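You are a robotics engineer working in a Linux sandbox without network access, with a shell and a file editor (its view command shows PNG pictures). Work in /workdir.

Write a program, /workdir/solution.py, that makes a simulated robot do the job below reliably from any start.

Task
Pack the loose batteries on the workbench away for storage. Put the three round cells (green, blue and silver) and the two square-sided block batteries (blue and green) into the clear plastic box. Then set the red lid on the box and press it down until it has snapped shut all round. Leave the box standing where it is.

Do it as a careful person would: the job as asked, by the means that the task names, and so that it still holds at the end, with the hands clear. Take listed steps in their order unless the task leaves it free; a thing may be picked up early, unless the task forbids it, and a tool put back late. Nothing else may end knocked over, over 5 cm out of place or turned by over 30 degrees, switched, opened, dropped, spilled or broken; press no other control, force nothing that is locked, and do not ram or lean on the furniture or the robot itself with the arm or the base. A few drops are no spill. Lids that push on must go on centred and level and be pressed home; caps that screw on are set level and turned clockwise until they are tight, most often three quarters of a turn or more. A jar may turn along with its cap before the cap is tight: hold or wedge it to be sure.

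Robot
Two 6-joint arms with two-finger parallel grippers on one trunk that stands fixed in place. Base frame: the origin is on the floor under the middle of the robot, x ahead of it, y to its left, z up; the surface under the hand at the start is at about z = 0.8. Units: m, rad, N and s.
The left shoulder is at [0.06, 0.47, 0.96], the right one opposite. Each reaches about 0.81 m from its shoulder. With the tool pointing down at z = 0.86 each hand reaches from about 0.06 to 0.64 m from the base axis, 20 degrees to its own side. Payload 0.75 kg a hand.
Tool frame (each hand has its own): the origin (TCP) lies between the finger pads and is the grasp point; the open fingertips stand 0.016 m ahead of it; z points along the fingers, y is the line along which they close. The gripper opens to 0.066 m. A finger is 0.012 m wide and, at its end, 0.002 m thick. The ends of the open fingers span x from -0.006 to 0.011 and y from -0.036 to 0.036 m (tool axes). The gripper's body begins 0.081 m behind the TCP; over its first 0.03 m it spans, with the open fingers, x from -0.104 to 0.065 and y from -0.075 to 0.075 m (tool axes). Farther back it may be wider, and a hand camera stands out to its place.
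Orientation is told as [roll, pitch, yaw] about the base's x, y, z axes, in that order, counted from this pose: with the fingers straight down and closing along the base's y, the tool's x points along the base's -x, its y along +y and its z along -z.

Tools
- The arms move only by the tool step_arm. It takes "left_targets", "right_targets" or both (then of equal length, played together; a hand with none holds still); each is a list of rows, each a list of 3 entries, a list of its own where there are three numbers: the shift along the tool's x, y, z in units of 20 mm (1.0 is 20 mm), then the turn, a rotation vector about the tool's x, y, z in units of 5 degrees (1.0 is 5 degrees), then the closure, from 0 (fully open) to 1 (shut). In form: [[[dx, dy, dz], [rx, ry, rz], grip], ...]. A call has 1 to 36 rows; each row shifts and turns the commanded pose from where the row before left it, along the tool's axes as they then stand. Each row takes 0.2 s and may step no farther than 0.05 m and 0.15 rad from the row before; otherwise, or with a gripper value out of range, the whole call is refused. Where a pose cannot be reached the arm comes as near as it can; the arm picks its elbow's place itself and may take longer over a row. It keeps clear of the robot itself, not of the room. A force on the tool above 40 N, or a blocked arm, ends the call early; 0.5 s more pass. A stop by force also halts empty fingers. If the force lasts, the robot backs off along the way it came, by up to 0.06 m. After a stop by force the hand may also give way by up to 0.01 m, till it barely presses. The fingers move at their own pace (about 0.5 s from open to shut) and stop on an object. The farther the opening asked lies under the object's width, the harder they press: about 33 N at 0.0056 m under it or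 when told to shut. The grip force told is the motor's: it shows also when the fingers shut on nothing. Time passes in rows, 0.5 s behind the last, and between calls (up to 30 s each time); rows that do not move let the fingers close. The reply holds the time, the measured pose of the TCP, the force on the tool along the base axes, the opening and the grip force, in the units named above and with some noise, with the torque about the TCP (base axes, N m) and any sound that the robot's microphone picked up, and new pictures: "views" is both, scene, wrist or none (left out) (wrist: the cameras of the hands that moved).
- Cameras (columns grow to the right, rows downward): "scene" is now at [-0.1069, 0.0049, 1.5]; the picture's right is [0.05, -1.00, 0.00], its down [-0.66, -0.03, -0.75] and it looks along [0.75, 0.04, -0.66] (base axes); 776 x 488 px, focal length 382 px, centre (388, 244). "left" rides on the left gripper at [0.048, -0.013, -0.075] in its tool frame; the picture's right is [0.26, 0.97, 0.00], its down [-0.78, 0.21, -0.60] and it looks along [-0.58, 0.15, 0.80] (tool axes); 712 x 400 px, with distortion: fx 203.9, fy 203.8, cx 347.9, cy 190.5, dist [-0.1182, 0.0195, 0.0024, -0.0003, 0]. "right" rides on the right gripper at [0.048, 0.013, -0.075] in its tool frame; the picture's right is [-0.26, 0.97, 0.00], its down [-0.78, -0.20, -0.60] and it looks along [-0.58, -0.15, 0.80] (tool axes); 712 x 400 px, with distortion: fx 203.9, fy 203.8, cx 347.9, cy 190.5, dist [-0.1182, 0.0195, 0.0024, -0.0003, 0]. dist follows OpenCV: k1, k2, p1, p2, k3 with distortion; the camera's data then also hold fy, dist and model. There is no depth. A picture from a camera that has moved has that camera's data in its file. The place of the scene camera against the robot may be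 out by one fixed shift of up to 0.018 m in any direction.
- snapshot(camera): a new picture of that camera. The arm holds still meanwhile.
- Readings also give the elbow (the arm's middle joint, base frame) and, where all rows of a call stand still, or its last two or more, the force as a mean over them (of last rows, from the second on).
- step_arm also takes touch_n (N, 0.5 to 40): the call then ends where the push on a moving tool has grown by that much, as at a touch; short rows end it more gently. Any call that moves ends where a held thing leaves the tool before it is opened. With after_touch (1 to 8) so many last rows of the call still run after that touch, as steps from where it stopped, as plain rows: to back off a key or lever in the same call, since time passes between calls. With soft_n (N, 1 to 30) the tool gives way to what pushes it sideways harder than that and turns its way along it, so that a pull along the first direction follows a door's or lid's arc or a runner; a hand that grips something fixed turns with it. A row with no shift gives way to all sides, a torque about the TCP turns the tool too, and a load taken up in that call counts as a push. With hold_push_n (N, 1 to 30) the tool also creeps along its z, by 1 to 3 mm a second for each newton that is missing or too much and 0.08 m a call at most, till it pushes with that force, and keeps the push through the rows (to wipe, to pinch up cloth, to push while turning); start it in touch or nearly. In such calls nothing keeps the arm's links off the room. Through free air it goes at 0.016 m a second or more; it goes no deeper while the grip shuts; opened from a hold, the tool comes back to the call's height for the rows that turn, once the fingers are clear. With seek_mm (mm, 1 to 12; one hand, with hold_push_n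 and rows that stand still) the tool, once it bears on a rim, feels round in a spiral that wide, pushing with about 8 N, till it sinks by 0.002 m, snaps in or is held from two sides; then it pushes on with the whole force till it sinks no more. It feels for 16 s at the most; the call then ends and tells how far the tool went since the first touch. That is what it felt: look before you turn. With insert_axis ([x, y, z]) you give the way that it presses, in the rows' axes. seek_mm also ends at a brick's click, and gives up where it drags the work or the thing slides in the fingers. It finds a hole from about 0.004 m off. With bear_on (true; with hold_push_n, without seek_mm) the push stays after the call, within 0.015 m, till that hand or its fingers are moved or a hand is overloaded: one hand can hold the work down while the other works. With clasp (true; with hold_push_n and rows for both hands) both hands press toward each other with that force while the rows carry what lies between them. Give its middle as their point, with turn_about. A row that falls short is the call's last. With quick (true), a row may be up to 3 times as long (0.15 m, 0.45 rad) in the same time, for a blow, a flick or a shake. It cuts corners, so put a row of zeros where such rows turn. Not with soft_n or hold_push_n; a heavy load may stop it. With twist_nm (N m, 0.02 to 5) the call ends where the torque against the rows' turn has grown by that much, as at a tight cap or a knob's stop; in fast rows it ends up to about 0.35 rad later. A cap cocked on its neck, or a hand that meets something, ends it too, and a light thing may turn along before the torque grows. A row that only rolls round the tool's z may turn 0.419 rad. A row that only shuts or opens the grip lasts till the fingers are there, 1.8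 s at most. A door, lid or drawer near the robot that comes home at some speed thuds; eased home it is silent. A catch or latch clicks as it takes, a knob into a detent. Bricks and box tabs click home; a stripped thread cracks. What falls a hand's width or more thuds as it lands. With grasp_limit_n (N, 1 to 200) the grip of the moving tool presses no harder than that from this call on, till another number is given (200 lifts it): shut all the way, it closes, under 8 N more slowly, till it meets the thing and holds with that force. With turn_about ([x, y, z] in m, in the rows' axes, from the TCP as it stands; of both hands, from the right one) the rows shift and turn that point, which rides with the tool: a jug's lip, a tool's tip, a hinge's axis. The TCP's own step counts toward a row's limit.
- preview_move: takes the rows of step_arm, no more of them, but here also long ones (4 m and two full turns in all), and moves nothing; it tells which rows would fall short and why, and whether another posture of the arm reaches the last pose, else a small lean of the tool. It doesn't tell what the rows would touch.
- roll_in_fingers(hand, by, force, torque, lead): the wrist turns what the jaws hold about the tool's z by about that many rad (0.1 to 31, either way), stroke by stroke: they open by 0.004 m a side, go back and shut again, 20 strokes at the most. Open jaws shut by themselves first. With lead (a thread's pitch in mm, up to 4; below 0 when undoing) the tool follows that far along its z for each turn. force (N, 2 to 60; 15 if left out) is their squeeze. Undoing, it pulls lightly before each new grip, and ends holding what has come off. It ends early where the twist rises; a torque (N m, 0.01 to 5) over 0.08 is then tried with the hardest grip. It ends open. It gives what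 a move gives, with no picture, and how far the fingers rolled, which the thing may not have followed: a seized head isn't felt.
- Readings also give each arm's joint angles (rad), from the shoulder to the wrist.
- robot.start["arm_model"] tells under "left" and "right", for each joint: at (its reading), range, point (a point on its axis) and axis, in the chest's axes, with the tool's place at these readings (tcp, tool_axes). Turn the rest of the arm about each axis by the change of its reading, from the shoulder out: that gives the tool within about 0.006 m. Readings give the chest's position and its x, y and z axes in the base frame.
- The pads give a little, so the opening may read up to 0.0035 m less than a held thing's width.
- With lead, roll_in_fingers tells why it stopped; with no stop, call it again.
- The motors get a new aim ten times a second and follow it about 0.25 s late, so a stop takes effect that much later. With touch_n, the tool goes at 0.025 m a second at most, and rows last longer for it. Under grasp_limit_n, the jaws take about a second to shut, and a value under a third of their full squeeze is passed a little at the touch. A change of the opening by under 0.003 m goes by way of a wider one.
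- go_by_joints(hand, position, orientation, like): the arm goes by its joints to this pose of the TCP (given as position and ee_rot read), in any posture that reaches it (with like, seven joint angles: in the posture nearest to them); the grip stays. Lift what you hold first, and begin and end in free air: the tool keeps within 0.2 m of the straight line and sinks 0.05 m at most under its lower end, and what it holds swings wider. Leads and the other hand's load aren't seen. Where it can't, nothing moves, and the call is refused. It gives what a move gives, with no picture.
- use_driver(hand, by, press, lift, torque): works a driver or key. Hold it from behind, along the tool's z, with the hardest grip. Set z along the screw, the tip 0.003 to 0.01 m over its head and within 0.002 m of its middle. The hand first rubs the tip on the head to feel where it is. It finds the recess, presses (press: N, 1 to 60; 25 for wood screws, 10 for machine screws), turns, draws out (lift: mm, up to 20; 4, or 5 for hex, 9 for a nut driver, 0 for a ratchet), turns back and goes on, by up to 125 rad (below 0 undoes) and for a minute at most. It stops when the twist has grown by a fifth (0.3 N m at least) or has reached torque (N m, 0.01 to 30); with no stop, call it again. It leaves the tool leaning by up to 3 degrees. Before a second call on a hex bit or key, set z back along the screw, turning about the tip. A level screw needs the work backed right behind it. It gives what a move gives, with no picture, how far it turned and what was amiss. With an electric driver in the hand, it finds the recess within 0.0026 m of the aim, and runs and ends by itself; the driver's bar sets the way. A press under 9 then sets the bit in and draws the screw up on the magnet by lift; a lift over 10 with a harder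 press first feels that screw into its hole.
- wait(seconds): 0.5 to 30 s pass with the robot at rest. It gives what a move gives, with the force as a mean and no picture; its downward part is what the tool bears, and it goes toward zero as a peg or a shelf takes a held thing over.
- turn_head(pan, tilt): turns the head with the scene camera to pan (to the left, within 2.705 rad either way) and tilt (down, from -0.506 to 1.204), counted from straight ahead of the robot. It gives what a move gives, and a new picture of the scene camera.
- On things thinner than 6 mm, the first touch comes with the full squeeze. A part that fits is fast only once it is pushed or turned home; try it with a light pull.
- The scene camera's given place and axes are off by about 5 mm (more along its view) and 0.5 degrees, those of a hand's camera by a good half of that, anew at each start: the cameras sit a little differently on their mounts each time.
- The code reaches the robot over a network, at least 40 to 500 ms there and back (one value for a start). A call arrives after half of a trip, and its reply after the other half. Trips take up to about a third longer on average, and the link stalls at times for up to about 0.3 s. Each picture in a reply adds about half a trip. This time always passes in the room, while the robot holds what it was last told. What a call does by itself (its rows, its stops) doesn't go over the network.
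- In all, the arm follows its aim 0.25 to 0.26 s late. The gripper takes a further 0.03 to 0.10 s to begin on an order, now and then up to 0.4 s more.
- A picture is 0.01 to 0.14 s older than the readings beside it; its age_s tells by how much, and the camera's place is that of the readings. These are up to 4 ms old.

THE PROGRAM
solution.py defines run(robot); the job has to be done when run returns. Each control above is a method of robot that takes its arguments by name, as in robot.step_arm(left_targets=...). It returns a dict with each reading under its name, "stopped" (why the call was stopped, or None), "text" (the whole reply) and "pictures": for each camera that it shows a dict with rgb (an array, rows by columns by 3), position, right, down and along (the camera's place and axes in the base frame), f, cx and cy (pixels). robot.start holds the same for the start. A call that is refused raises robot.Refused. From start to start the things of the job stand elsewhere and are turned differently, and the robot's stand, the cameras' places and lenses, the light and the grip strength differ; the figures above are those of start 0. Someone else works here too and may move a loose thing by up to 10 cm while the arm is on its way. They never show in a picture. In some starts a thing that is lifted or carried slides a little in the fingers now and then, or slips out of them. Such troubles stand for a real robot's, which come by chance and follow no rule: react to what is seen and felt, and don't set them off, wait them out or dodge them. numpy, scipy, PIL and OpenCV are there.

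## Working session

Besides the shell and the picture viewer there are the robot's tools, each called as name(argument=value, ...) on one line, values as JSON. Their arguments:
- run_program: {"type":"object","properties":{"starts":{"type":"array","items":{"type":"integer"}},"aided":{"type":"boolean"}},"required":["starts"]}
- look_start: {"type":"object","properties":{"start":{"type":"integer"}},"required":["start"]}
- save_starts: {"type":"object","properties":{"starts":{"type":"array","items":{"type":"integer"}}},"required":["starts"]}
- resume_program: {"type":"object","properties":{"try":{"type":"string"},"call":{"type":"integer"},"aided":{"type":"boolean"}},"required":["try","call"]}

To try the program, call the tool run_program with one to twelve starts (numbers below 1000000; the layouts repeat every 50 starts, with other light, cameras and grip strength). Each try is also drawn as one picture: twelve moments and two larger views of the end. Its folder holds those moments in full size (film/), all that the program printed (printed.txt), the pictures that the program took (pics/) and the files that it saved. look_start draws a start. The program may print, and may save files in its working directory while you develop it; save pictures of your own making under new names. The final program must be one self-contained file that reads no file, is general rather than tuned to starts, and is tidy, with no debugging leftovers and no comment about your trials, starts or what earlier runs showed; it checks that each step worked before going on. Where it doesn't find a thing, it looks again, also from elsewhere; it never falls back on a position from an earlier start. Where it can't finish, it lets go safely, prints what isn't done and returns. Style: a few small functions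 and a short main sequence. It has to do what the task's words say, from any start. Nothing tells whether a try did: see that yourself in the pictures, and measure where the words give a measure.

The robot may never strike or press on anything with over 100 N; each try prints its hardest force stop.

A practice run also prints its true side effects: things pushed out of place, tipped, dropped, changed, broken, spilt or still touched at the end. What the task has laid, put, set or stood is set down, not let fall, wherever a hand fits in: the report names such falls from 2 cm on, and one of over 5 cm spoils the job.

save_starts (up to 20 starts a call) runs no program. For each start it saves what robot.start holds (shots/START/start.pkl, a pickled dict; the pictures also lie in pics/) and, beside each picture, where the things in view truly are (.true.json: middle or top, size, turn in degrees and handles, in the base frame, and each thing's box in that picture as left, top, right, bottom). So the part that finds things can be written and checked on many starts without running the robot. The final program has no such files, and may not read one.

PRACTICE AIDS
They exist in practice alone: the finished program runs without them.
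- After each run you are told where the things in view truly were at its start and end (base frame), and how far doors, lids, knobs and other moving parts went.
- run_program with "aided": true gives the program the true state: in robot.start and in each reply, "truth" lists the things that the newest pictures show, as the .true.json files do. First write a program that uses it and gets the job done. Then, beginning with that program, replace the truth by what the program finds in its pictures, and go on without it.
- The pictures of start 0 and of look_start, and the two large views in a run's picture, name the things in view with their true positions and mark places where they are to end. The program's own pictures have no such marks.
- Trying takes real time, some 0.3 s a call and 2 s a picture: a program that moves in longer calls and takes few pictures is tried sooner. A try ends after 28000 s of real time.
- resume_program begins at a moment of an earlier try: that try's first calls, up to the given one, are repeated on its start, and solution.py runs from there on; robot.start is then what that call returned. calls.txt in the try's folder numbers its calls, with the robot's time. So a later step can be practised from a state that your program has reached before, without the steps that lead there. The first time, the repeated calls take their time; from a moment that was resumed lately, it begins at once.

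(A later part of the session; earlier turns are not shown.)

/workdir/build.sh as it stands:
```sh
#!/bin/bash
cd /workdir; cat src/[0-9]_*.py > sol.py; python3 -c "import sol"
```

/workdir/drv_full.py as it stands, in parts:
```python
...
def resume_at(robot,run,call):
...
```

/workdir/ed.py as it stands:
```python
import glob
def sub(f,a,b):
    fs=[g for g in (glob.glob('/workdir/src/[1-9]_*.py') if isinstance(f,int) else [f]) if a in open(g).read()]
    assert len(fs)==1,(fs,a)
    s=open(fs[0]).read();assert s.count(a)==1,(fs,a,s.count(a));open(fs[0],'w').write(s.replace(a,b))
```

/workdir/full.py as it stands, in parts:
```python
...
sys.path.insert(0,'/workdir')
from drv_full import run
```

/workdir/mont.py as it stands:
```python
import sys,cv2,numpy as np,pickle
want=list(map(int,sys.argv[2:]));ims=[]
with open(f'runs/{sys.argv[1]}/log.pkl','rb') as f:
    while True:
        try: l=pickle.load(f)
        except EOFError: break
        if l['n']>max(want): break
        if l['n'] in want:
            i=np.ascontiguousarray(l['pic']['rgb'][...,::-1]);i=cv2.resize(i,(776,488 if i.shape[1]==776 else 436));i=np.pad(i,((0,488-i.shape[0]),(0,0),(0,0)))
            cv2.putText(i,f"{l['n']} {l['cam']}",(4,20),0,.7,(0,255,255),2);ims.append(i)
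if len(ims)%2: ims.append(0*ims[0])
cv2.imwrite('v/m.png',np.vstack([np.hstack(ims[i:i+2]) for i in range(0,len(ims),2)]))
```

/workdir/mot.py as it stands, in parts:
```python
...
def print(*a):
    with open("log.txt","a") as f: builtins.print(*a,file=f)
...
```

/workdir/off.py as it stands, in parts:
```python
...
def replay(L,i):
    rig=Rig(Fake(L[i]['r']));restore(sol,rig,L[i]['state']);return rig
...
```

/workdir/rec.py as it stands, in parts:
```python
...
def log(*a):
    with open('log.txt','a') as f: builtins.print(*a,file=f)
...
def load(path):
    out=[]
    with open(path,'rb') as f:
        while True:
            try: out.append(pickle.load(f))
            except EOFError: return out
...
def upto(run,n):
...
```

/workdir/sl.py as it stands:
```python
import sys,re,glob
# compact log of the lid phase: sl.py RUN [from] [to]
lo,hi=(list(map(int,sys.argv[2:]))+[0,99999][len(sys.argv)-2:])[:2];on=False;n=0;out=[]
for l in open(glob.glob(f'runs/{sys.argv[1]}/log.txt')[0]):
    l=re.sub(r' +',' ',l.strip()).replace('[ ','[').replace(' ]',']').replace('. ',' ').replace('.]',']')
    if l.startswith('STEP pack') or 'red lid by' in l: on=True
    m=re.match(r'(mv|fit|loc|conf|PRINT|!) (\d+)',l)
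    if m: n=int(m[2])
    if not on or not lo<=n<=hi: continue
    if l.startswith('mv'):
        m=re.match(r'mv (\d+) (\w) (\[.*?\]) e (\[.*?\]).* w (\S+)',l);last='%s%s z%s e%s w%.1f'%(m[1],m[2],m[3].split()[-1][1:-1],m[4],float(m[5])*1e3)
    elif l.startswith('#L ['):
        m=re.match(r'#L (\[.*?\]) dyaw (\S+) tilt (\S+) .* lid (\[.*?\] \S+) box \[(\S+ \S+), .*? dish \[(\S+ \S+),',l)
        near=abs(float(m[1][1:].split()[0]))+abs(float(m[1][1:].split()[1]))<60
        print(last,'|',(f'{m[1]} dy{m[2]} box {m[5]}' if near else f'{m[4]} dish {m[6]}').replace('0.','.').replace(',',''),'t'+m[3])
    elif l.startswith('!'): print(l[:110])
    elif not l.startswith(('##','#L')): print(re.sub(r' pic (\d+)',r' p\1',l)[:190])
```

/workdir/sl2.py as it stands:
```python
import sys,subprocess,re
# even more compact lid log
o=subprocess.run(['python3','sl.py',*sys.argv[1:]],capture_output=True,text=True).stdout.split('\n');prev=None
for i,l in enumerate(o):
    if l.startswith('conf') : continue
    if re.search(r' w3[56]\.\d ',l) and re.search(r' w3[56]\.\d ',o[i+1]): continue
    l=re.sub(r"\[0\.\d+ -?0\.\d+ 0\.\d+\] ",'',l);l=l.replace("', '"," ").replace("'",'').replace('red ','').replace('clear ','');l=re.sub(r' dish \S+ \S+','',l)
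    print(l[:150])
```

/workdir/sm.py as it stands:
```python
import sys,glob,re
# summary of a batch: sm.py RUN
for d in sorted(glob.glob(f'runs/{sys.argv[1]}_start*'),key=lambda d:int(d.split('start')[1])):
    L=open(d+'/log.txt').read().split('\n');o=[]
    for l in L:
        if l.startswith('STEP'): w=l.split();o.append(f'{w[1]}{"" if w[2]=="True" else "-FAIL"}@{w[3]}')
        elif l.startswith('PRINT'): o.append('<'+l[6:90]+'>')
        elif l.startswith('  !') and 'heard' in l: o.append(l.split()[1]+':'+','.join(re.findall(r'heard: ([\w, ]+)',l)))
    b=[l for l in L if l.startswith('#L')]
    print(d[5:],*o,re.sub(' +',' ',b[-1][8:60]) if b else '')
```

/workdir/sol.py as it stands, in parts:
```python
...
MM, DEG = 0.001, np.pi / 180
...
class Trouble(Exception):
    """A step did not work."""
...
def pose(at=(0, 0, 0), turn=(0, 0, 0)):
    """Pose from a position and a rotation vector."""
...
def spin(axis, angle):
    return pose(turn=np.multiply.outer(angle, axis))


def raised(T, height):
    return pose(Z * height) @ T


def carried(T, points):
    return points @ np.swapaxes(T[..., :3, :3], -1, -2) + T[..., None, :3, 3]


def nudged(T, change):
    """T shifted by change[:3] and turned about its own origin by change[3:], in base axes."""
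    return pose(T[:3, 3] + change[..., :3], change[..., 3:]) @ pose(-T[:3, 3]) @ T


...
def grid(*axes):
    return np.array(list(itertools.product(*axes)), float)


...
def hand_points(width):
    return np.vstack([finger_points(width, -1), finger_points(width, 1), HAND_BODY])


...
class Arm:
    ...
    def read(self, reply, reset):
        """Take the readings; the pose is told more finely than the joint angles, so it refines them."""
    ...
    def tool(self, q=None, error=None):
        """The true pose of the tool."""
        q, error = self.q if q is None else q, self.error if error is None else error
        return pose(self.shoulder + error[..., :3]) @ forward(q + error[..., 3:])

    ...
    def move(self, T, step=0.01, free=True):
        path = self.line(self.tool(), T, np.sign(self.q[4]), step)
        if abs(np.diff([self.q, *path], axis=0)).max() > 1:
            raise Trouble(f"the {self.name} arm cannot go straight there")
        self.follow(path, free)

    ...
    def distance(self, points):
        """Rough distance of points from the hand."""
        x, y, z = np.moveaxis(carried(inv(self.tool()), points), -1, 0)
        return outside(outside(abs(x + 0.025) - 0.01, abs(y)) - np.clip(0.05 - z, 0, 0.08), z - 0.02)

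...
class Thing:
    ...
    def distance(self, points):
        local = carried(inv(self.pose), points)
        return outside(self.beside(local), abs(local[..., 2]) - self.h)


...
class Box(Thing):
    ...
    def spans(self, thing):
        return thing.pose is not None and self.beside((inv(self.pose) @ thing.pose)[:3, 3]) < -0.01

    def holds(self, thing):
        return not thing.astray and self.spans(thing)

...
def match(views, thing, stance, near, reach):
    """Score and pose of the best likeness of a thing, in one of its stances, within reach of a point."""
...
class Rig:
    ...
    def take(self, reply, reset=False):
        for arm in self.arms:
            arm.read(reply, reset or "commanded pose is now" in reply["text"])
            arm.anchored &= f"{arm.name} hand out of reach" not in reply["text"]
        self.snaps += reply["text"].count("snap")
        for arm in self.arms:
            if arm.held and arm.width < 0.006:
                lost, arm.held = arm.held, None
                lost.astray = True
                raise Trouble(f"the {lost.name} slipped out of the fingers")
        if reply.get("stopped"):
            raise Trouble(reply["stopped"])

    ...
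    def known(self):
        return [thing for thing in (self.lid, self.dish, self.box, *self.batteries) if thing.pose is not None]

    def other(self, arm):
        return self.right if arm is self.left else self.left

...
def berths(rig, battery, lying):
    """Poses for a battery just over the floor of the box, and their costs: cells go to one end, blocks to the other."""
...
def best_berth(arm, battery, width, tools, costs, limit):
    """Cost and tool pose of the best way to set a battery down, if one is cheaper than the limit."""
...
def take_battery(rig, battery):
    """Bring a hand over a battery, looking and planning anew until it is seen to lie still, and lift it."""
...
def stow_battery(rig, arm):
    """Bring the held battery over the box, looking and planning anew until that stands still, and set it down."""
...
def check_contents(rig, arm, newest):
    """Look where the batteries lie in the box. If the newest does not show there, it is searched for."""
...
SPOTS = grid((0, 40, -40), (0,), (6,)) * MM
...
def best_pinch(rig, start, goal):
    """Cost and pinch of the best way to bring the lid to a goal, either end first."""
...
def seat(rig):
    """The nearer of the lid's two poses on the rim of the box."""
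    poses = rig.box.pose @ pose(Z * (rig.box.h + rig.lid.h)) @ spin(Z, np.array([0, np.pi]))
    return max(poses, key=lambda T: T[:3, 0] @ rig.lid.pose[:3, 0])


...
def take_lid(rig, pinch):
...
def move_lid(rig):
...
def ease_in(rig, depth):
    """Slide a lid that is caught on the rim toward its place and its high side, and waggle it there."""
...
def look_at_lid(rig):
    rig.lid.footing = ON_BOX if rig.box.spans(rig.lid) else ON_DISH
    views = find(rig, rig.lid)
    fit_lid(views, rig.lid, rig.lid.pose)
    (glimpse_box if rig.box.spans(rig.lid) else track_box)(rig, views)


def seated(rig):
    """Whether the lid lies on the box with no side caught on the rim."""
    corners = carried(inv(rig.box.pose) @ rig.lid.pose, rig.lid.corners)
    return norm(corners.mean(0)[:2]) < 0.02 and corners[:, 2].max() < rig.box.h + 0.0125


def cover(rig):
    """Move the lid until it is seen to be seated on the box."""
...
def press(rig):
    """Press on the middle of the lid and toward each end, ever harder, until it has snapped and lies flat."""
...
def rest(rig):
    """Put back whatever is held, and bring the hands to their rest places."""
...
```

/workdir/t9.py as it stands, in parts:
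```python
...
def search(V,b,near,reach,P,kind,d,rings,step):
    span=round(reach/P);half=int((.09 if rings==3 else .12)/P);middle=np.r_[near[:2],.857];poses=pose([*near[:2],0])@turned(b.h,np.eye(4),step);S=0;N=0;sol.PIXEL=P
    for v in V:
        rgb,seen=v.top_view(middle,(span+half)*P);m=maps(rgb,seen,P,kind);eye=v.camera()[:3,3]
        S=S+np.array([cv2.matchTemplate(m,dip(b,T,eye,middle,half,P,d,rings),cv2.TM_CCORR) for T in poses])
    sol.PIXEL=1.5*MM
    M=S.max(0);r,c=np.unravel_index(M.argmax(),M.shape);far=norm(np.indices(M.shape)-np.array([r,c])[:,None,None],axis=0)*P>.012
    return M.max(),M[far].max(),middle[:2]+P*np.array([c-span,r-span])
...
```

```bash
cd /workdir && for r in 050_start162 050_start204; do awk '{ if (($1=="mv"||$1=="loc"||$1=="PRINT") && $2>=64 && $2<=69 || $1=="loc" && $2>69 && $2<92) print }' runs/$r/log.txt | cut -c1-150; done; grep '^##' runs/050_start162/log.txt | cut -c1-50; python3 sl2.py 050_start161 310 500 | grep -v '^loc' | cut -c1-125
```

```text
  loc 64 pic 19 silver cell True 0.55 [0.3844 0.1526 0.8068] yaw 2.3 tilt 90.0 ERR [ 4.4  2.6 -0.2] 2.3 tt 90 ['27/89', '10/15'] 1.2s
    mv 65 l [0.3847 0.1467 0.8924] e [ 0.  -0.4  0.8] [-0.3  0.1 -0.2] q [-0.83  0.5   1.43  0.09  1.32  0.66] F [0.0, 1.3, -1.8] w 0.0319 t 170.7
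    mv 66 l [0.3834 0.148  0.841 ] e [-1.2  0.9 -0.6] [ 0.1  0.2 -0.1] q [-0.83  0.57  1.5   0.1   1.19  0.64] F [-0.1, 1.0, -1.2] w 0.0319 t 173.2
    mv 67 l [0.3838 0.1472 0.8168] e [-0.9  0.2  0.2] [ 0.1  0.3 -0.2] q [-0.83  0.61  1.51  0.1   1.14  0.64] F [5.1, -6.5, 2.9] w 0.0319 t 175.1
    mv 68 l [0.383  0.146  0.8169] e [-0.8 -1.2  0. ] [-0.2  0.   0.1] q [-0.83  0.61  1.51  0.1   1.13  0.64] F [0.3, -1.4, -2.1] w 0.0007 t 177.9
    mv 69 l [0.383  0.1459 0.8171] e [ 0.  -0.1  0.2] [ 0.  -0.1 -0. ] q [-0.83  0.61  1.51  0.1   1.13  0.64] F [0.9, 0.1, -2.1] w 0.0007 t 179.8
PRINT 69 pack: the fingers missed the silver cell
  loc 77 pic 21 blue cell True 0.50 [0.4454 0.1514 0.8068] yaw -0.2 tilt 90.0 ERR [ 5.4  1.4 -0.2] -0.2 tt 90 ['70/89', '14/15'] 0.4s
  loc 89 pic 23 clear box True 0.48 [0.397  0.0007 0.8298] yaw 90.5 tilt 0.0 ERR [ 7.   0.7 -0.2] 0.5 tt 0 ['87/235', '85/165'] 1.7s
  loc 64 pic 19 silver cell True 0.53 [0.3848 0.1977 0.8068] yaw 1.2 tilt 90.0 ERR [ 4.8 -2.3 -0.2] 1.2 tt 90 ['31/93', '12/16'] 0.4s
    mv 65 l [0.3851 0.1935 0.8934] e [ 0.3 -0.6  1.1] [-0.1 -0.1 -0.3] q [-0.71  0.33  1.7   0.03  1.13  0.9 ] F [-1.4, 1.3, -1.2] w 0.0321 t 163.3
    mv 66 l [0.3845 0.1946 0.8415] e [-0.4  0.4 -0.8] [ 0.1  0.2 -0.1] q [-0.71  0.42  1.76  0.03  0.99  0.89] F [-7.0, 6.1, -3.5] w 0.0321 t 165.6
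    mv 67 l [0.3856 0.1943 0.8176] e [0.8 0.2 0.3] [ 0.1  0.  -0.1] q [-0.71  0.46  1.77  0.03  0.93  0.89] F [1.9, -1.2, -2.4] w 0.0321 t 167.3
    mv 68 l [0.3867 0.1938 0.8194] e [ 1.1 -0.5  1.8] [ 0.1  0.1 -0. ] q [-0.7   0.46  1.76  0.03  0.94  0.89] F [-6.8, 4.6, -2.5] w 0.0 t 169.9
    mv 69 l [0.3866 0.194  0.8199] e [-0.1  0.2  0.5] [ 0.1  0.1 -0. ] q [-0.7   0.46  1.76  0.03  0.94  0.89] F [-7.5, 5.1, -2.6] w 0.0 t 171.7
PRINT 69 pack: the fingers missed the silver cell
  loc 77 pic 21 blue cell True 0.54 [0.4455 0.1956 0.8068] yaw -0.4 tilt 90.0 ERR [ 5.5 -4.4 -0.2] -0.4 tt 90 ['63/93', '10/17'] 0.4s
  loc 89 pic 23 clear box True 0.46 [0.4159 0.0402 0.8298] yaw 154.3 tilt 0.0 ERR [ 4.9 -3.8 -0.2] 0.3 tt 0 ['90/230', '142/245'] 1.6s
## box [0.39, 0.0, 0.83] -90.0 0 ('green ', [-150,
## box [0.377, 0.019, 0.83] -88.0 0 ('green ', [20
## box [0.374, 0.024, 0.83] -88.0 0 ('green ', [20
## box [0.376, 0.024, 0.83] -88.0 0 ('green ', [20
## box [0.376, 0.024, 0.83] -88.0 0 ('green ', [20
310l z.8904 e[-0.1 -0 0.1] w18.0 | [-25 -31 62] dy-2.0 box .322 .065 t23
312l z.8904 e[-0.2 0 -0] w17.3 | [-25 -31 62] dy-2.0 box .322 .065 t23
314l z.9314 e[-2.2 -0.6 1.2] w17.3 | [-21 -25 110] dy-3.0 box .322 .065 t13
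316l z.9316 e[0 -0.6 1.4] w17.3 | [-1 -7 109] dy-1.0 box .322 .065 t12
fit 326 p95 lid by [8 0 20] [-11 12 0] yaw 88.7 tilt 11.5 ERR [2.3 -3.4 0.9] -0.3 tt 12 s0.50
327l z.8924 e[1 0.8 0.2] w17.3 | [-3 4 53] dy.0 box .322 .065 t4
fit 334 p99 lid by [1 1 0] [-0 0 0] yaw 89.2 tilt 4.2 ERR [4 -1.6 0.8] -0.8 tt 4 s0.63
335l z.8922 e[0 -0.1 -0.2] w17.3 | [-5 6 52] dy.0 box .322 .065 t5
337l z.8843 ew17.3 | [-4 6 45] dy.0 box .322 .064 t4
339l z.8853 e[-1.5 -0.5 2] w17.3 | [-0 8 46] dy.0 box .322 .066 t5
341l z.8782 e[-1.3 -0.5 2.9] w17.3 | [-0 8 39] dy.0 box .322 .067 t7
343l z.8781 e[-2 -1.3 2.8] w17.3 | [-1.1 3 39] dy.0 box .323 .068 t7
345l z.8788 e[-0.9 -0.7 3.1] w17.5 | [-0 1 42] dy.0 box .323 .068 t2
347l z.8822 e[0 -0 3.4] w23.5 | [-.1 4 38] dy.0 box .323 .068 t10
fit 370 p111 lid by [-1 -1 5] [0 -9 -0] yaw 89.9 tilt 9.3 ERR [3.9 -1.9 -0.2] -0.1 tt 10 s0.83
fit 398 p116 lid by [-0 -1 0] [0 0 -0] yaw 90.0 tilt 9.1 ERR [3.3 -1.6 0] -0.0 tt 9 s0.83
fit 423 p121 lid by [0 -0 0] [0 -0 0] yaw 89.7 tilt 9.3 ERR [3.3 -1.8 0.1] -0.3 tt 9 s0.85
fit 448 p126 lid by [0 -0 -0] [-0 -0 -0] yaw 89.4 tilt 9.3 ERR [3.2 -1.9 -0.1] 0.4 tt 9 s0.84
fit 474 p131 lid by [0 -0 0] [-0 0 0] yaw 89.2 tilt 9.2 ERR [3.6 -1.9 0] 0.2 tt 9 s0.83
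fit 499 p136 lid by [0 -0 -0] [0 0 -0] yaw 89.0 tilt 9.0 ERR [3.5 -2.1 -0.1] 0.0 tt 9 s0.84
PRINT 499 PLAN a36 r b1 c0.1 seat
```

```bash
cd /workdir && cat > mvd.py <<'E'
import sys,pickle,numpy as np
# print when true things moved
for r in sys.argv[1:]:
    prev={};print(r)
    with open(f'runs/{r}/log.pkl','rb') as f:
        while True:
            try: l=pickle.load(f)
            except EOFError: break
            out=[]
            for k,t in l['T'].items():
                if k in prev and np.linalg.norm(np.subtract(t['centre'],prev[k]))>(0.003 if 'box' in k or 'dish' in k else 0.03) and k!='lid': out.append(f"{k[:6]} {t['centre']} y{t.get('yaw')} t{t.get('tilt')}");prev[k]=t['centre']
                prev.setdefault(k,t['centre'])
            if out: print('  ',l['n'],*out)
E
python3 mvd.py 050_start162 050_start204 050_start156
```

```text
050_start162
   75 silver [0.343, 0.091, 0.807] y0.0 t90
   87 blue r [0.388, -0.049, 0.891] y-99.0 t89
   98 blue r [0.387, -0.051, 0.811] y-98.0 t90
   114 green  [0.388, -0.035, 0.889] y81.0 t90
   125 green  [0.388, -0.034, 0.811] y81.0 t90
   142 block0 [0.473, 0.032, 0.824] y92.0 t0 block1 [0.394, 0.03, 0.907] y-179.0 t0
   152 block1 [0.393, 0.031, 0.828] y-179.0 t0
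   168 block0 [0.393, 0.031, 0.828] y-179.0 t0 block1 [0.385, -0.003, 0.909] y0.0 t1
   178 block0 [0.387, -0.003, 0.828] y0.0 t0
   221 silver [0.389, 0.053, 0.889] y91.0 t90
   232 green  [0.369, -0.001, 0.811] y93.0 t90 clear  [0.377, 0.019, 0.83] y-88.0 t0 blue r [0.37, -0.019, 0.811] y-93.0 t90 silver [0.369, 0.061, 0.811] y77.0 t90 block0 [0.359, 0.02, 0.828] y-17.0 t0
   338 clear  [0.374, 0.023, 0.83] y-88.0 t0
050_start204
   75 silver [0.418, 0.288, 0.807] y2.0 t90
   87 blue r [0.459, 0.023, 0.889] y155.0 t91
   97 blue r [0.457, 0.021, 0.811] y154.0 t90
   113 green  [0.449, 0.03, 0.893] y-26.0 t90
   124 green  [0.449, 0.028, 0.811] y-26.0 t90 clear  [0.416, 0.041, 0.83] y154.0 t0
   141 block0 [0.38, 0.049, 0.889] y154.0 t3
   152 block0 [0.382, 0.044, 0.828] y154.0 t0
   169 block0 [0.38, 0.07, 0.903] y-86.0 t1 block1 [0.554, -0.061, 0.854] y-131.0 t0
   180 block0 [0.378, 0.07, 0.828] y-83.0 t0
   240 silver [0.431, 0.035, 0.89] y-15.0 t90
   250 silver [0.429, 0.033, 0.811] y-15.0 t90
   370 clear  [0.412, 0.043, 0.83] y154.0 t0
   442 clear  [0.415, 0.041, 0.83] y153.0 t0
050_start156
   73 silver [0.38, -0.036, 0.886] y99.0 t90
   83 silver [0.378, -0.038, 0.811] y99.0 t90
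   101 blue r [0.463, 0.244, 0.807] y0.0 t90
   112 green  [0.377, -0.012, 0.891] y100.0 t91
   122 green  [0.376, -0.016, 0.811] y98.0 t90
   139 block0 [0.37, 0.045, 0.902] y10.0 t5
   149 block0 [0.369, 0.045, 0.828] y9.0 t0
   166 block0 [0.37, 0.016, 0.907] y8.0 t0 block1 [0.559, -0.127, 0.855] y-25.0 t0
   176 block0 [0.367, 0.014, 0.828] y7.0 t0
   210 blue r [0.364, 0.066, 0.889] y109.0 t91
   221 clear  [0.363, 0.019, 0.83] y-82.0 t0 blue r [0.36, 0.067, 0.811] y102.0 t90
   288 clear  [0.359, 0.02, 0.83] y-84.0 t0
   293 clear  [0.356, 0.019, 0.83] y-87.0 t0
```

```bash
cd /workdir && awk '{ if (($1=="mv"||$1=="loc"||$1=="PRINT") && $2>=213 && $2<=230) print }' runs/050_start162/log.txt | cut -c1-170; python3 mont.py 050_start162 221 232
```

```text
    mv 213 l [0.348  0.0955 0.8434] e [-0.3  0.3 -0.2] [ 0.2  0.1 -0.1] q [-0.81  0.4   1.84 -0.47  0.64  1.04] F [1.8, -1.5, -1.7] w 0.0319 t 500.1
    mv 214 l [0.3481 0.0952 0.8194] e [-0.3 -0.1  0.7] [-0.1 -0.  -0. ] q [-0.81  0.45  1.86 -0.53  0.57  1.11] F [-0.7, -0.1, -1.7] w 0.0319 t 501.9
    mv 215 l [0.3482 0.0953 0.8196] e [0.2 0.1 0.2] [-0. -0.  0.] q [-0.81  0.45  1.86 -0.53  0.57  1.11] F [-1.3, -0.6, -0.4] w 0.0134 t 504.6
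    mv 216 l [0.3484 0.0953 0.8197] e [ 0.1 -0.   0.1] [-0.1 -0.1  0. ] q [-0.81  0.45  1.86 -0.53  0.57  1.11] F [0.2, -0.1, 1.1] w 0.0127 t 506.5
    mv 217 l [0.3485 0.0969 0.8468] e [ 0.1  1.7 -1.8] [ 0.4 -0.  -0. ] q [-0.81  0.39  1.84 -0.46  0.65  1.03] F [-1.3, 1.0, -2.9] w 0.0127 t 508.4
    mv 219 l [0.3917 0.0566 0.9012] e [-0.2  0.8 -1.2] [0.  0.3 0.2] q [-1.    0.43  1.58  0.36  0.77 -1.29] F [1.2, -0.4, -2.0] w 0.0127 t 516.3
  loc 223 pic 54 clear box True 0.23 [0.3961 0.0012 0.8298] yaw 91.1 tilt 0.0 ERR [ 8.1  1.2 -0.2] 0.1 tt 0 ['105/247', '73/220'] 5.2s
    mv 224 l [0.3915 0.0557 0.8925] e [-0.6 -0.2  0.1] [-0.1 -0.  -0.2] q [-1.    0.44  1.6   0.37  0.74 -1.31] F [0.0, -0.8, -1.8] w 0.0127 t 524.0
    mv 225 l [0.3946 0.0517 0.8537] e [ 2.5 -4.2 11.3] [-1.2 -0.9 -0.3] q [-1.    0.51  1.63  0.44  0.62 -1.39] F [3.2, -6.8, 4.9] w 0.0127 t 526.5
    mv 226 l [0.394  0.0526 0.8383] e [ 1.9 -3.2 10.9] [-0.7 -1.  -0.6] q [-1.    0.54  1.64  0.47  0.59 -1.42] F [-0.8, 0.1, 7.2] w 0.0127 t 528.4
    mv 227 l [0.3942 0.0524 0.8383] e [ 2.1 -3.4 10.9] [-0.9 -0.9 -0.5] q [-1.    0.54  1.65  0.47  0.59 -1.42] F [2.8, -4.5, 8.4] w 0.0127 t 530.0
    mv 228 l [0.3944 0.0521 0.8386] e [ 0.2 -0.3  0.3] [-0.1  0.  -0.2] q [-1.    0.54  1.65  0.46  0.58 -1.41] F [4.7, -10.2, 0.3] w 0.0185 t 532.3
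    mv 229 l [0.3939 0.0537 0.9139] e [-0.6  1.6  0.3] [ 0.1 -0.   0.3] q [-1.    0.41  1.58  0.37  0.77 -1.29] F [2.8, -2.9, 0.4] w 0.0187 t 535.2
    mv 230 l [0.3915 0.0331 0.9359] e [-0.2  1.4 -2.5] [0.3 0.4 0.1] q [-0.93  0.59  1.13 -0.01  1.26  0.  ] F [-4.5, 6.2, -4.7] w 0.066 t 539.7
```

View /workdir/v/m.png

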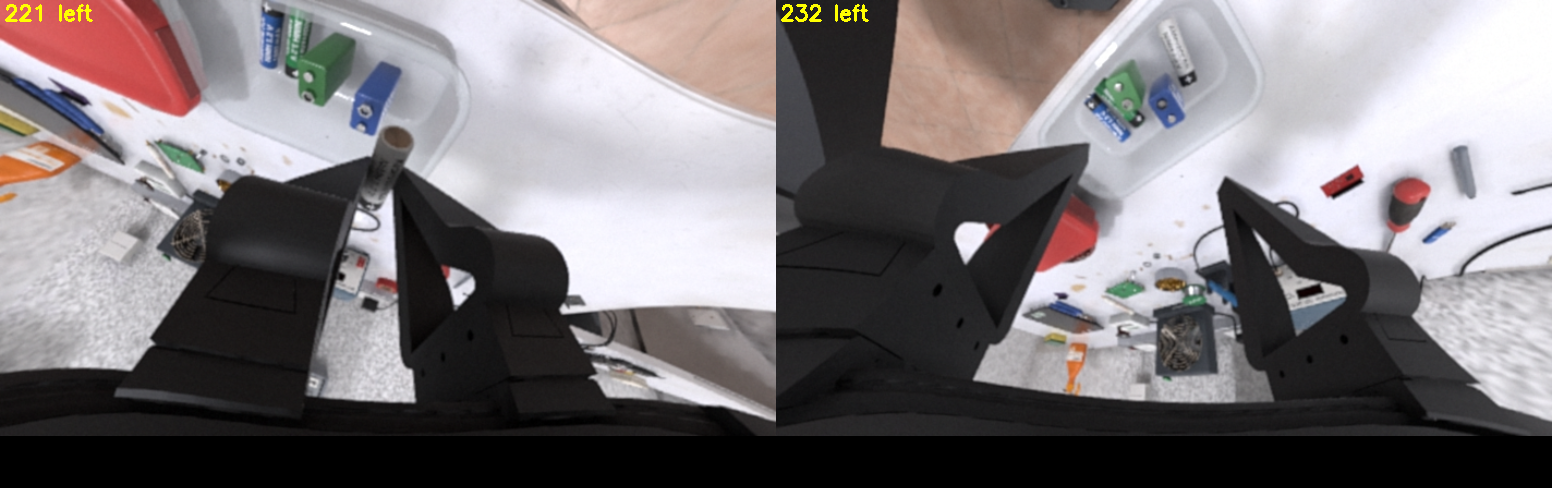

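```bash
cd /workdir && cat > blk.py <<'E'
import sys,glob,re,numpy as np
tot=0
for d in sorted(sum([glob.glob(f'runs/{n}_*') for n in sys.argv[1:]],[])):
    M=[]
    for l in open(d+'/log.txt'):
        if l.startswith('STEP pack'): break
        m=re.match(r'\s+mv (\d+) (.) \[(.*?)\] e \[(.*?)\] \[(.*?)\] q \[(.*?)\] F \[(.*?)\] w (\S+)',l)
        if m: M.append((int(m[1]),m[2],np.array(m[3].split(),float),np.array(m[4].split(),float),float(m[8])))
    for a,b,c in zip(M,M[1:],M[2:]):
        if .005<c[4]-b[4]<.007 and b[4]>.01 and b[2][2]<.87:
            tot+=1
            if max(np.linalg.norm(a[3]),np.linalg.norm(b[3]))>4.5: print(d[5:],b[0],b[1],'w',b[4],a[3],b[3])
print(tot)
E
python3 blk.py 046 047 048 049 050
```

```text
046_start50 123 l w 0.0126 [ 2.1 -1.8  6.1] [ 0.6 -0.1  0.8]
046_start50 232 l w 0.0129 [-0.9 -2.2  6.9] [-0.8 -2.2  6.5]
046_start52 181 l w 0.0165 [ 0.4 -0.7  4.4] [ 0.4 -0.8  4.5]
046_start54 200 l w 0.0129 [ 1.7  2.1 -5.7] [1.3 1.3 0.3]
046_start64 103 l w 0.012 [ 1.8 -1.4  5.6] [ 1.6 -1.8  5.4]
046_start64 146 l w 0.0124 [ 2.9 -1.8  7.1] [ 2.5 -2.3  7.6]
046_start64 182 l w 0.0164 [ 1.7 -2.9  7.3] [ 1.2 -1.1  6.5]
046_start64 219 l w 0.0164 [ 1.8 -1.5  7.8] [ 1.6 -1.6  7.1]
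047_start113 112 l w 0.0128 [-1.2  1.7 -4.2] [ 0.1 -1.4  1. ]
047_start58 232 l w 0.0126 [ 1.6 -1.1  4.2] [ 1.2 -1.3  3.7]
047_start65 218 l w 0.0125 [ 2.8 -2.4 10. ] [ 3.  -2.7  9.9]
047_start69 221 r w 0.0255 [1.5 1.3 5.2] [1.5 1.3 5.3]
047_start69 259 l w 0.0126 [ 4.4 -1.4  6.7] [2.6 0.6 2.4]
048_start102 232 l w 0.0128 [ 2.9 -2.4 17.8] [ 3.1 -3.2 17.7]
048_start107 227 l w 0.0125 [ 5.1 -7.3 29.6] [ 4.7 -7.7 29.3]
049_start156 263 r w 0.0258 [ 3.7  9.4 40. ] [ 4.1  9.8 39.9]
049_start158 224 l w 0.0126 [ 1.3 -1.3  9.6] [ 1.7 -1.2  9.1]
049_start169 107 l w 0.0125 [-2.8  2.3 -3.4] [-0.8  1.6 -0.1]
049_start204 161 l w 0.0253 [ 1.  -4.1 13.1] [ 1.2 -4.2 13.1]
050_start156 216 l w 0.0126 [ 7.9 -7.5 29.5] [ 7.5 -7.3 29.2]
050_start162 227 l w 0.0127 [ 1.9 -3.2 10.9] [ 2.1 -3.4 10.9]
050_start204 147 l w 0.0252 [ 2.5 -2.5 13. ] [ 2.7 -2.7 12.9]
280
```

```bash
cd /workdir && cat > t33.py <<'E'
from off import *
from rec import upto
import re
np.set_printoptions(precision=1)
for r,n in (('050_start204',147),('049_start204',161),('049_start156',263),('050_start156',216),('050_start162',227),('048_start107',227),('048_start102',232),('047_start65',218),('047_start69',221),('046_start64',146),('046_start64',182),('046_start52',181)):
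    L=upto(r,n);rig=replay(L,-1);arm=[a for a in rig.arms if a.held][0]
    l=[l for l in open(f'runs/{r}/log.txt') if l.startswith(f'    mv {n} ')][0]
    m=re.match(r'\s+mv (\d+) (.) \[(.*?)\] e \[(.*?)\] \[(.*?)\] q \[(.*?)\]',l);f=lambda k:np.array(m[k].split(),float)
    T=arm.tool(f(6));T[:3,3]=f(3);G=nudged(T,-np.r_[f(4)*MM,f(5)*DEG]);B=inv(rig.box.pose)
    print(r,n,arm.held.name,'at',(B@G@arm.hold)[:3,3]/MM,'toolz',(B@G)[:3,2]*100,'tooly',(B@G)[:3,1]*100,'ez',f(4)[2],[(b.name[0]+b.name.split()[1][0],round((B@b.pose)[0,3]/MM),round((B@b.pose)[1,3]/MM)) for b in rig.batteries if rig.box.spans(b) and b is not arm.held])
    for nm,TT in (('goal',G),('got',T)):
        P=np.vstack([hand_points(arm.width),carried(arm.hold,arm.held.corners)]);W=carried(TT,P);o=[]
        for t in rig.known():
            if t is not arm.held:
                d=t.distance(W);k=d.argmin()
                if d[k]<.009: o.append('%s %.1f@%s'%(t.name,d[k]/MM,(P[k]/MM).round().astype(int)))
        print('    ',nm,*o)
E
python3 t33.py
```

```text
050_start204 147 blue block at [36.  11.5 -0. ] toolz [  0.8  39.7 -91.8] tooly [-100.    -0.3   -1. ] ez 12.9 [('bc', -55, 1), ('gc', -37, -3)]
     goal
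     got
049_start204 161 blue block at [32.  11.6  0.1] toolz [  1.   40.4 -91.5] tooly [-100.    -0.8   -1.5] ez 13.1 [('sc', -56, -1), ('bc', -40, -6), ('gc', -11, 2)]
     goal
     got
049_start156 263 green block at [ 20.8  16.  -13.5] toolz [ 13.4  -0.4 -99.1] tooly [  -0.3 -100.     0.4] ez 39.9 [('sc', -49, 5), ('bc', -32, -2), ('gc', -9, -6), ('bb', 31, -7)]
     goal clear box -3.8@[-12 -26 -12] green cell 2.3@[-19  12  15] blue block -4.2@[13 23 -7]
     got blue block 7.4@[-2 13 15]
050_start156 216 blue cell at [ 50.8   2.5 -14.9] toolz [ -8.  -55.3 -83. ] tooly [ 96.4  17.  -20.7] ez 29.2 [('sc', -52, 3), ('gc', -31, -2), ('bb', 33, -5), ('gb', 0, 2)]
     goal clear box -3.5@[ 18   9 -29] blue block 0.2@[-10 -17  -7]
     got clear box 3.1@[ 17  24 -24] blue block -1.6@[ 8 -6 15]
050_start162 227 silver cell at [ 52.2  -0.2 -15. ] toolz [-17.8 -40.9 -89.5] tooly [ 98.    0.6 -19.8] ez 10.9 [('bc', -55, 2), ('gc', -35, 1), ('bb', 32, -5), ('gb', -5, 0)]
     goal clear box -3.1@[ 15  21 -18] blue block -1.2@[-12 -19 -12]
     got clear box -2.7@[ 17  24 -24] blue block -3.1@[  2 -15  -2]
048_start107 227 silver cell at [-15.4   0.3 -15.1] toolz [-34.2  33.8 -87.7] tooly [ 90.  -14.9 -40.9] ez 29.3 [('bc', -51, -1), ('gc', -33, -2), ('bb', 44, -2), ('gb', 11, 6)]
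     goal clear box -3.7@[-20  28 -34] green cell 2.6@[-21  -3  11] blue block 5.1@[ 19  28 -34] green block -3.5@[12 15 -2]
     got clear box 3.7@[-18  26 -29] green block 3.8@[13 17 -7]
048_start102 232 silver cell at [ 22.9   0.5 -15. ] toolz [ 17.9 -52.6 -83.1] tooly [97.8  0.3 20.9] ez 17.7 [('bc', -53, -1), ('gc', -34, -4), ('bb', 46, -2), ('gb', -2, -12)]
     goal clear box -2.5@[ 20 -31 -40] blue block -0.1@[-10  17  -7] green block 1.8@[ -6 -12   4]
     got clear box 2.9@[ 20 -31 -40] blue block 5.2@[ 3 12  4] green block -1.2@[ -4 -10  10]
047_start65 218 green cell at [-16.1   0.3 -14.9] toolz [ 42.6   6.7 -90.2] tooly [-89.9  13.9 -41.5] ez 9.9 [('sc', -44, 2), ('bc', -27, 1), ('bb', 33, -10), ('gb', 2, 2)]
     goal clear box 2.6@[ 27  31 -56] silver cell 7.5@[31  8  8] blue cell -0.9@[10 10 10] green block -0.0@[-2 -8 15]
     got clear box 4.4@[ 26  31 -46] blue cell 5.0@[ 8  8 15] green block 3.6@[-2 -8 15]
047_start69 221 green block at [ 9.7 13.3  0. ] toolz [ -1.1  74.3 -66.9] tooly [-100.    -2.3   -1. ] ez 5.3 [('sc', -46, -1), ('bc', -27, 2), ('bb', 48, -7)]
     goal clear box -1.5@[ 26 -38 -46] blue block 3.6@[ 12 -21  -2]
     got clear box 1.8@[ 26  38 -46] blue block 1.6@[ 12 -21  -2]
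046_start64 146 green cell at [-34.6   0.4 -15. ] toolz [ -0.2   3.4 -99.9] tooly [-100.    -2.     0.1] ez 7.6 [('sc', -65, 0), ('bc', -54, -1)]
     goal clear box 6.9@[-16   1  23] silver cell -0.2@[   0   30 -102] blue cell 6.2@[33  8 18]
     got clear box 7.6@[-16   1  23] silver cell -5.4@[   0   30 -102] blue cell 7.8@[33  7 20]
046_start64 182 blue block at [49.  -5.8  0. ] toolz [ -2.4 -41.4 -91. ] tooly [100.    0.5  -2.8] ez 6.5 [('sc', -65, 0), ('bc', -56, 0), ('gc', -40, 5)]
     goal
     got
046_start52 181 green block at [ 12.7 -12.5   0.1] toolz [  1.6 -74.1 -67.2] tooly [100.    1.8   0.3] ez 4.5 [('sc', -49, 4), ('bc', -36, 0), ('gc', -11, -4), ('bb', 43, -5)]
     goal clear box -0.1@[ 20  32 -40] green cell 5.4@[14 -9 40] blue block 5.2@[ 2 17 -2]
     got clear box 2.4@[ 20  32 -40] green cell 5.6@[14 -9 40] blue block 6.0@[12 17 -2]
```

```bash
cd /workdir && cat > e3.py <<'E'
from ed import sub
sub(0,'''    """Poses for a battery just over the floor of the box, and their costs: cells go to one end, blocks to the other."""
    box, cell = rig.box, isinstance(battery, Cell)
    x, y, yaw, roll = (grid(range(-52, 53, 2), (0,), (80, 90, 100, 260, 270, 280), (-24, -12, 0, 12, 24)) if cell else
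                       grid(range(-56, 57, 4), range(-18, 19, 6), range(0, 360, 30), (0,))).T
    lengthwise = lying[:3, 2 if abs(lying[2, 2]) < 0.5 else 0]
    stance = spin(Z, -np.arctan2(lengthwise[1], lengthwise[0])) @ pose(-lying[:3, 3]) @ lying
    height = lying[2, 3] - box.pose[2, 3] + 8 * MM
    poses = box.pose @ pose(np.c_[x, y, 0 * x] * MM + Z * height) @ spin(Z, yaw * DEG) @ stance @ spin(Z, roll * DEG)
''','''    """Poses for a battery in the box, and their costs.

    Cells go to one end and blocks to the other. Where the floor is crowded, a lying battery goes on top of the cells.
    """
    box, cell, upright = rig.box, isinstance(battery, Cell), abs(lying[2, 2]) > 0.5
    x, y, z, yaw, roll = (grid(range(-52, 53, 2), (0,), (8, 20), (80, 90, 100, 260, 270, 280), range(-24, 25, 12)) if cell else
                          grid(range(-56, 57, 4), range(-18, 19, 6), (8,) if upright else (8, 20), range(0, 360, 30), (0,))).T
    lengthwise = lying[:3, 0 if upright else 2]
    stance = spin(Z, -np.arctan2(lengthwise[1], lengthwise[0])) @ pose(-np.r_[lying[:2, 3], box.pose[2, 3]]) @ lying
    poses = box.pose @ pose(np.c_[x, y, z] * MM) @ spin(Z, yaw * DEG) @ stance @ spin(Z, roll * DEG)
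''')
sub(0,'''* far_end * x - 0.03 * abs(y)
    keep = room > min(MM, room.max() - 2 * MM)''','''* far_end * x - 0.03 * abs(y) + 0.8 * z
    keep = room > min(MM, room.max() - 2 * MM)''')
sub(0,'''    """Put the batteries into the box. One that gives trouble goes to the end of the queue."""
    while loose := [battery for battery in rig.batteries if not rig.box.holds(battery)]:
        rig.batteries.sort(key=lambda battery: battery is loose[0])
        if arm := take_battery(rig, loose[0]):
            stow_battery(rig, arm)
            check_contents(rig, arm, loose[0])
        if not rig.box.holds(loose[0]):
            raise Trouble(f"the {loose[0].name} did not end up in the box")
''','''    """Put the batteries into the box, the cells first. One that keeps giving trouble waits for the others."""
    while loose := [battery for battery in rig.batteries if not rig.box.holds(battery)]:
        battery = min(loose, key=lambda other: other.tries // 3)
        battery.tries += 1
        if arm := take_battery(rig, battery):
            stow_battery(rig, arm)
            check_contents(rig, arm, battery)
        if not rig.box.holds(battery):
            raise Trouble(f"the {battery.name} did not end up in the box")
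''')
sub(0,'self.pose, self.astray = None, False','self.pose, self.astray, self.tries = None, False, 0')
sub(0,'''    """Move the lid until it is seen to be seated on the box."""
    depths = itertools.cycle((0.005, 0.007, 0.01))
    for _ in range(7):
        look_at_lid(rig)
        if seated(rig):
            return
        if (abs(carried(inv(seat(rig)) @ rig.lid.pose, SPOTS) - SPOTS) < (0.01, 0.025, 0.02)).all():
            ease_in(rig, next(depths))
        else:
            move_lid(rig)
''','''    """Move the lid until it is seen to be seated on the box. If easing it in does not help, it is set on anew."""
    nudges = 0
    for _ in range(10):
        look_at_lid(rig)
        if seated(rig):
            return
        if nudges < 3 and (abs(carried(inv(seat(rig)) @ rig.lid.pose, SPOTS) - SPOTS) < (0.01, 0.025, 0.02)).all():
            ease_in(rig, (0.005, 0.007, 0.01)[nudges])
            nudges += 1
        else:
            move_lid(rig)
            nudges = 0
''')
E
python3 e3.py && ./build.sh && cat > t34.py <<'E'
from off import *
from rec import upto
np.set_printoptions(precision=1)
for r,n in (('050_start204',147),('049_start156',263),('050_start156',216),('050_start162',227),('048_start107',227),('048_start102',232),('047_start65',218),('047_start69',221),('046_start52',181),('050_start159',130),('050_start160',130),('050_start161',130)):
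    L=upto(r,n);k=max(i for i,l in enumerate(L) if any(a['held'] for a in l['state']['arms']));rig=replay(L,k);arm=[a for a in rig.arms if a.held][0];b=arm.held
    lying=[l for l in L[:k] if not any(a['held'] for a in l['state']['arms'])][-1]['state']['things'][b.name];t0=time.time()
    places,costs=berths(rig,b,lying);c,G=best_berth(arm,b,arm.width+MM,places@inv(arm.hold),costs,60);B=inv(rig.box.pose)
    P=np.vstack([hand_points(arm.width),carried(arm.hold,arm.held.corners)]);W=carried(G,P)
    print(r,b.name,'%.1f'%c,(B@G@arm.hold)[:3,3]/MM,['%s %.1f'%(t.name,t.distance(W).min()/MM) for t in rig.known() if t is not b and t.distance(W).min()<.006],'%.1fs'%(time.time()-t0))
E
python3 t34.py
```

```text
050_start204 blue block 0.7 [36.  12.   0.1] [] 0.1s
049_start156 green block 3.3 [-12.    0.   -1.5] [] 0.1s
050_start156 blue cell 19.0 [-38.   0.  -3.] ['clear box -0.1', 'silver cell 5.8'] 0.1s
050_start162 silver cell 7.6 [-52.  -0.  -3.] ['clear box 4.1'] 0.1s
048_start107 silver cell 11.2 [-52.   0.  -3.] ['clear box 4.2'] 0.1s
048_start102 silver cell 19.8 [-36.  -0.  -3.] ['clear box -0.5', 'green block 5.5'] 0.1s
047_start65 green cell 2.4 [-50.   0.  -3.] [] 0.1s
047_start69 green block 12.2 [ 8.  12.   0.1] ['clear box 0.7'] 0.1s
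046_start52 green block 13.9 [ 12.  -12.    0.1] ['clear box -0.0', 'green cell 4.5', 'blue block 5.6'] 0.1s
050_start159 green cell 0.8 [-10.   0. -15.] ['blue cell 1.5'] 0.1s
050_start160 green cell 0.8 [ 14.   0. -15.] ['blue cell 3.3'] 0.1s
050_start161 green cell 0.4 [-12.  -0. -15.] ['blue cell 5.5'] 0.1s
```

```bash
cd /workdir && python3 - <<'E'
from ed import sub
sub(0,'- 0.03 * abs(y) + 0.8 * z','- 0.03 * abs(y) + 0.5 * z')
E
./build.sh; for d in runs/0{1,2,3,4,5}*; do [ -f $d/printed.txt ] && grep -q "STEP pack" $d/log.txt 2>/dev/null && grep -q "STEP survey" $d/log.txt && echo "$(basename $d | sed 's/_start/:/')$(grep -q 'STEP cover' $d/log.txt && echo '*') $(grep -E '^pack.*(slipped|missed|lie still)' $d/printed.txt | sed -e 's/ out of the fingers//' -e 's/the fingers //' -e 's/pack: //' -e 's/the //' | head -3 | tr '\n' ';')"; done > /tmp/s.txt; wc -l < /tmp/s.txt; grep -c '\*' /tmp/s.txt; grep ';' /tmp/s.txt | sort -t: -k2 -n | tr '\n' ' '
```

```text
78
73
037:7 missed green cell; 045:17* green cell slipped;missed green cell; 046:50* missed silver cell; 046:54* missed silver cell; 046:57* blue block slipped; 047:58* missed blue cell; 047:61* missed silver cell; 047:63* missed blue cell;green block slipped; 046:64 silver cell slipped; 047:65* missed green cell; 047:68* missed blue cell; 048:102* missed silver cell; 048:103* missed silver cell; 048:107* missed silver cell; 048:117* missed silver cell; 049:151* green cell slipped; 049:156* green block slipped; 050:156* missed blue cell; 049:157* missed blue cell;green block slipped; 049:158* green cell slipped; 050:162* missed silver cell; 050:204* missed silver cell; 
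```

```bash
cd /workdir && for n in 046 047 048 049 050; do python3 sm.py $n | python3 -c "
import sys,re
for l in sys.stdin:
    m=re.search(r'((?:\d+:snap |cover@\d+ |press@\d+ )+)rest@\d+ (\[.*?\]) dyaw \S+ tilt \d+ (\[.*?\])',l)
    if m: print(l.split()[0][4:], 'early' if re.match(r'\d+:snap',m[1]) else 'late',m[2],m[3],end='; ')
"; echo; done; python3 - <<'E'
from rec import upto
for r in ('050_start159','050_start162'):
    l=upto(r,1000)[-1];print(l['T']['lid']);print(l['T']['clear spares box'])
E
awk '{ if (($1=="mv"||$1=="!") && $2>=322 && $2<=330) print }' runs/050_start159/log.txt | cut -c1-170
```

```text
start50 late [ 0. 0. 29.] [0.851, 0.868]; start51 late [ 0. 0. 29.] [0.851, 0.868]; start52 late [ 0. 0. 29.] [0.851, 0.868]; start53 late [ 0. 0. 29.] [0.851, 0.868]; start54 late [ 0. 0. 29.] [0.851, 0.868]; start55 late [ 0. 0. 29.] [0.851, 0.868]; start56 late [ 0. 0. 29.] [0.851, 0.868]; start57 late [ 0. 0. 29.] [0.851, 0.868]; start60 late [ 0. 0. 29.] [0.851, 0.868]; start66 early [ 0. 0. 31.] [0.852, 0.869]; 
start58 late [ 0. 0. 29.] [0.851, 0.868]; start59 late [ 0. 0. 29.] [0.851, 0.868]; start61 late [ 0. 0. 29.] [0.851, 0.868]; start62 late [ 0. 0. 29.] [0.851, 0.868]; start63 late [ 0. 0. 29.] [0.851, 0.868]; start65 late [ 0. 0. 29.] [0.851, 0.868]; start67 early [ 0. 0. 31.] [0.852, 0.869]; start68 late [ 0. 0. 29.] [0.851, 0.868]; start69 early [-0.8 0.6 31. ] [0.852, 0.869]; start104 late [ 0. 0. 29.] [0.851, 0.868]; start113 late [ 0. 0. 29.] [0.851, 0.868]; 
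start100 early [ 0. 0. 31.] [0.852, 0.869]; start101 early [ 0. 0. 29.] [0.851, 0.868]; start102 late [ 0. 0. 29.] [0.851, 0.868]; start103 early [ 0. 0. 29.] [0.851, 0.868]; start106 late [ 0. 0. 29.] [0.851, 0.868]; start107 early [-0.5 -0.9 31. ] [0.852, 0.869]; start110 late [ 0. 0. 29.] [0.851, 0.868]; start114 late [ 0. 0. 29.] [0.851, 0.868]; start117 late [ 0. 0. 29.] [0.851, 0.868]; start119 late [ 0. 0. 29.] [0.851, 0.868]; start154 late [ 0. 0. 29.] [0.851, 0.868]; start163 late [ 0. 0. 29.] [0.851, 0.868]; 
start150 late [ 0. 0. 29.] [0.851, 0.868]; start157 late [ 0. 0. 29.] [0.851, 0.868]; start158 late [ 0. 0. 29.] [0.851, 0.868]; start164 early [-1. -0.1 31. ] [0.852, 0.869]; start167 late [ 0. 0. 29.] [0.851, 0.868]; start169 late [ 0. 0. 29.] [0.851, 0.868]; 
start152 late [ 0. 0. 29.] [0.851, 0.868]; start153 late [ 0. 0. 29.] [0.851, 0.868]; start155 late [ 0. 0. 29.] [0.851, 0.868]; start159 early [ 0. 0. 31.] [0.852, 0.869]; start160 early [ 0. 0. 31.] [0.852, 0.869]; start161 late [ 0. 0. 29.] [0.851, 0.868]; start162 late [ 0. 0. 29.] [0.851, 0.868]; start204 late [ 0. 0. 29.] [0.851, 0.868]; 
{'name': 'lid', 'centre': [0.318, -0.04, 0.861], 'size': [0.17, 0.098, 0.017], 'yaw': -89.0, 'tilt': 0, 'foot_top_z': [0.852, 0.869]}
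{'name': 'clear spares box', 'centre': [0.318, -0.04, 0.83], 'size': [0.162, 0.09, 0.061], 'yaw': -89.0, 'tilt': 0, 'foot_top_z': [0.8, 0.861]}
{'name': 'lid', 'centre': [0.376, 0.024, 0.859], 'size': [0.17, 0.098, 0.017], 'yaw': -88.0, 'tilt': 0, 'foot_top_z': [0.851, 0.868]}
{'name': 'clear spares box', 'centre': [0.376, 0.024, 0.83], 'size': [0.162, 0.09, 0.061], 'yaw': -88.0, 'tilt': 0, 'foot_top_z': [0.8, 0.861]}
    mv 322 r [ 0.3166 -0.0449  0.9243] e [-0.6 -1.3 -1. ] [-0.2  0.2  0.2] q [1.01 0.51 1.28 0.08 1.32 0.05] F [-4.6, -7.5, -5.6] w 0.0 t 682.5
    mv 323 r [ 0.3169 -0.0443  0.8963] e [-0.3 -0.8 -0.9] [-0.2  0.2  0.3] q [1.01 0.54 1.33 0.08 1.25 0.04] F [-0.2, 2.5, -3.1] w 0.0 t 684.3
    mv 324 r [ 0.3172 -0.0434  0.884 ] e [0.6 1.  3.7] [ 0.2 -0.   0.2] q [1.01 0.55 1.35 0.08 1.2  0.05] F [6.1, 8.9, 4.3] w 0.0 t 686.0
    mv 325 r [ 0.3111 -0.041   0.8826] e [-0.7  2.3  2.3] [ 0.4 -0.2  0.2] q [1.03 0.55 1.36 0.08 1.19 0.06] F [8.2, 14.3, 2.1] w 0.0 t 687.9
  ! 326 step_arm None ['heard: snap']
    mv 326 r [ 0.3127 -0.0408  0.8813] e [ 0.3 -0.3  1.1] [-0.1  0.2  0.1] q [1.02 0.56 1.35 0.08 1.2  0.06] F [-3.9, -8.5, -3.0] w 0.0 t 689.2
    mv 327 r [ 0.3128 -0.0462  0.8808] e [1.6 0.1 0.6] [ 0.2 -0.1 -0.2] q [1.02 0.54 1.38 0.08 1.18 0.06] F [1.6, 1.5, -1.3] w 0.0 t 690.8
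    mv 328 r [ 0.3135 -0.0452  0.9222] e [0.8 1.  1.4] [0.1 0.  0.1] q [1.02 0.5  1.31 0.08 1.29 0.06] F [2.3, 3.7, -0.3] w 0.0 t 692.9
    mv 330 r [ 0.3251 -0.5305  1.0504] e [ 0.4 -1.9 -0.3] [-0.1 -0.2  0.2] q [-0.21 -0.5   2.1   0.    1.19 -0.01] F [3.7, -2.1, -0.1] w 0.0 t 700.9
```

```bash
cd /workdir && cat full.py solution.py; cat > drv_pull.py <<'E'
from drv_full import *
def run(robot):
    t=robot.start['time'];run='050_start159'
    call=385 if t>800 else 326 if t<690 else 327
    rec,rig=resume_at(robot,run,call)
    for a in rig.arms: a.read(robot.start,True)
    def show(tag):
        rec.snapshot(camera='scene');rec.snapshot(camera='right');print(tag,rec.T['lid']['centre'],rec.T['lid']['tilt'],rec.T['lid']['foot_top_z'],rec.T['clear spares box']['centre'],rec.T['clear spares box']['tilt'])
    show('start %d'%call)
    if call<385:
        rig.right.move(sol.raised(rig.right.tool(),.04),free=False);show('up');return
    sol.look_at_lid(rig);c,p=sol.best_pinch(rig,rig.lid.pose,sol.seat(rig));print(c,p.arm.name,p.angle/sol.DEG)
    try: sol.take_lid(rig,p)
    except sol.Trouble as e: print(e)
    show('pulled')
E
sed 's/drv_full/drv_pull/' full.py > solution.py; cat solution.py
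```

```text
import sys
sys.path.insert(0,'/workdir')
from drv_full import run
import sys
sys.path.insert(0,'/workdir')
from drv_drop import run
import sys
sys.path.insert(0,'/workdir')
from drv_pull import run
```

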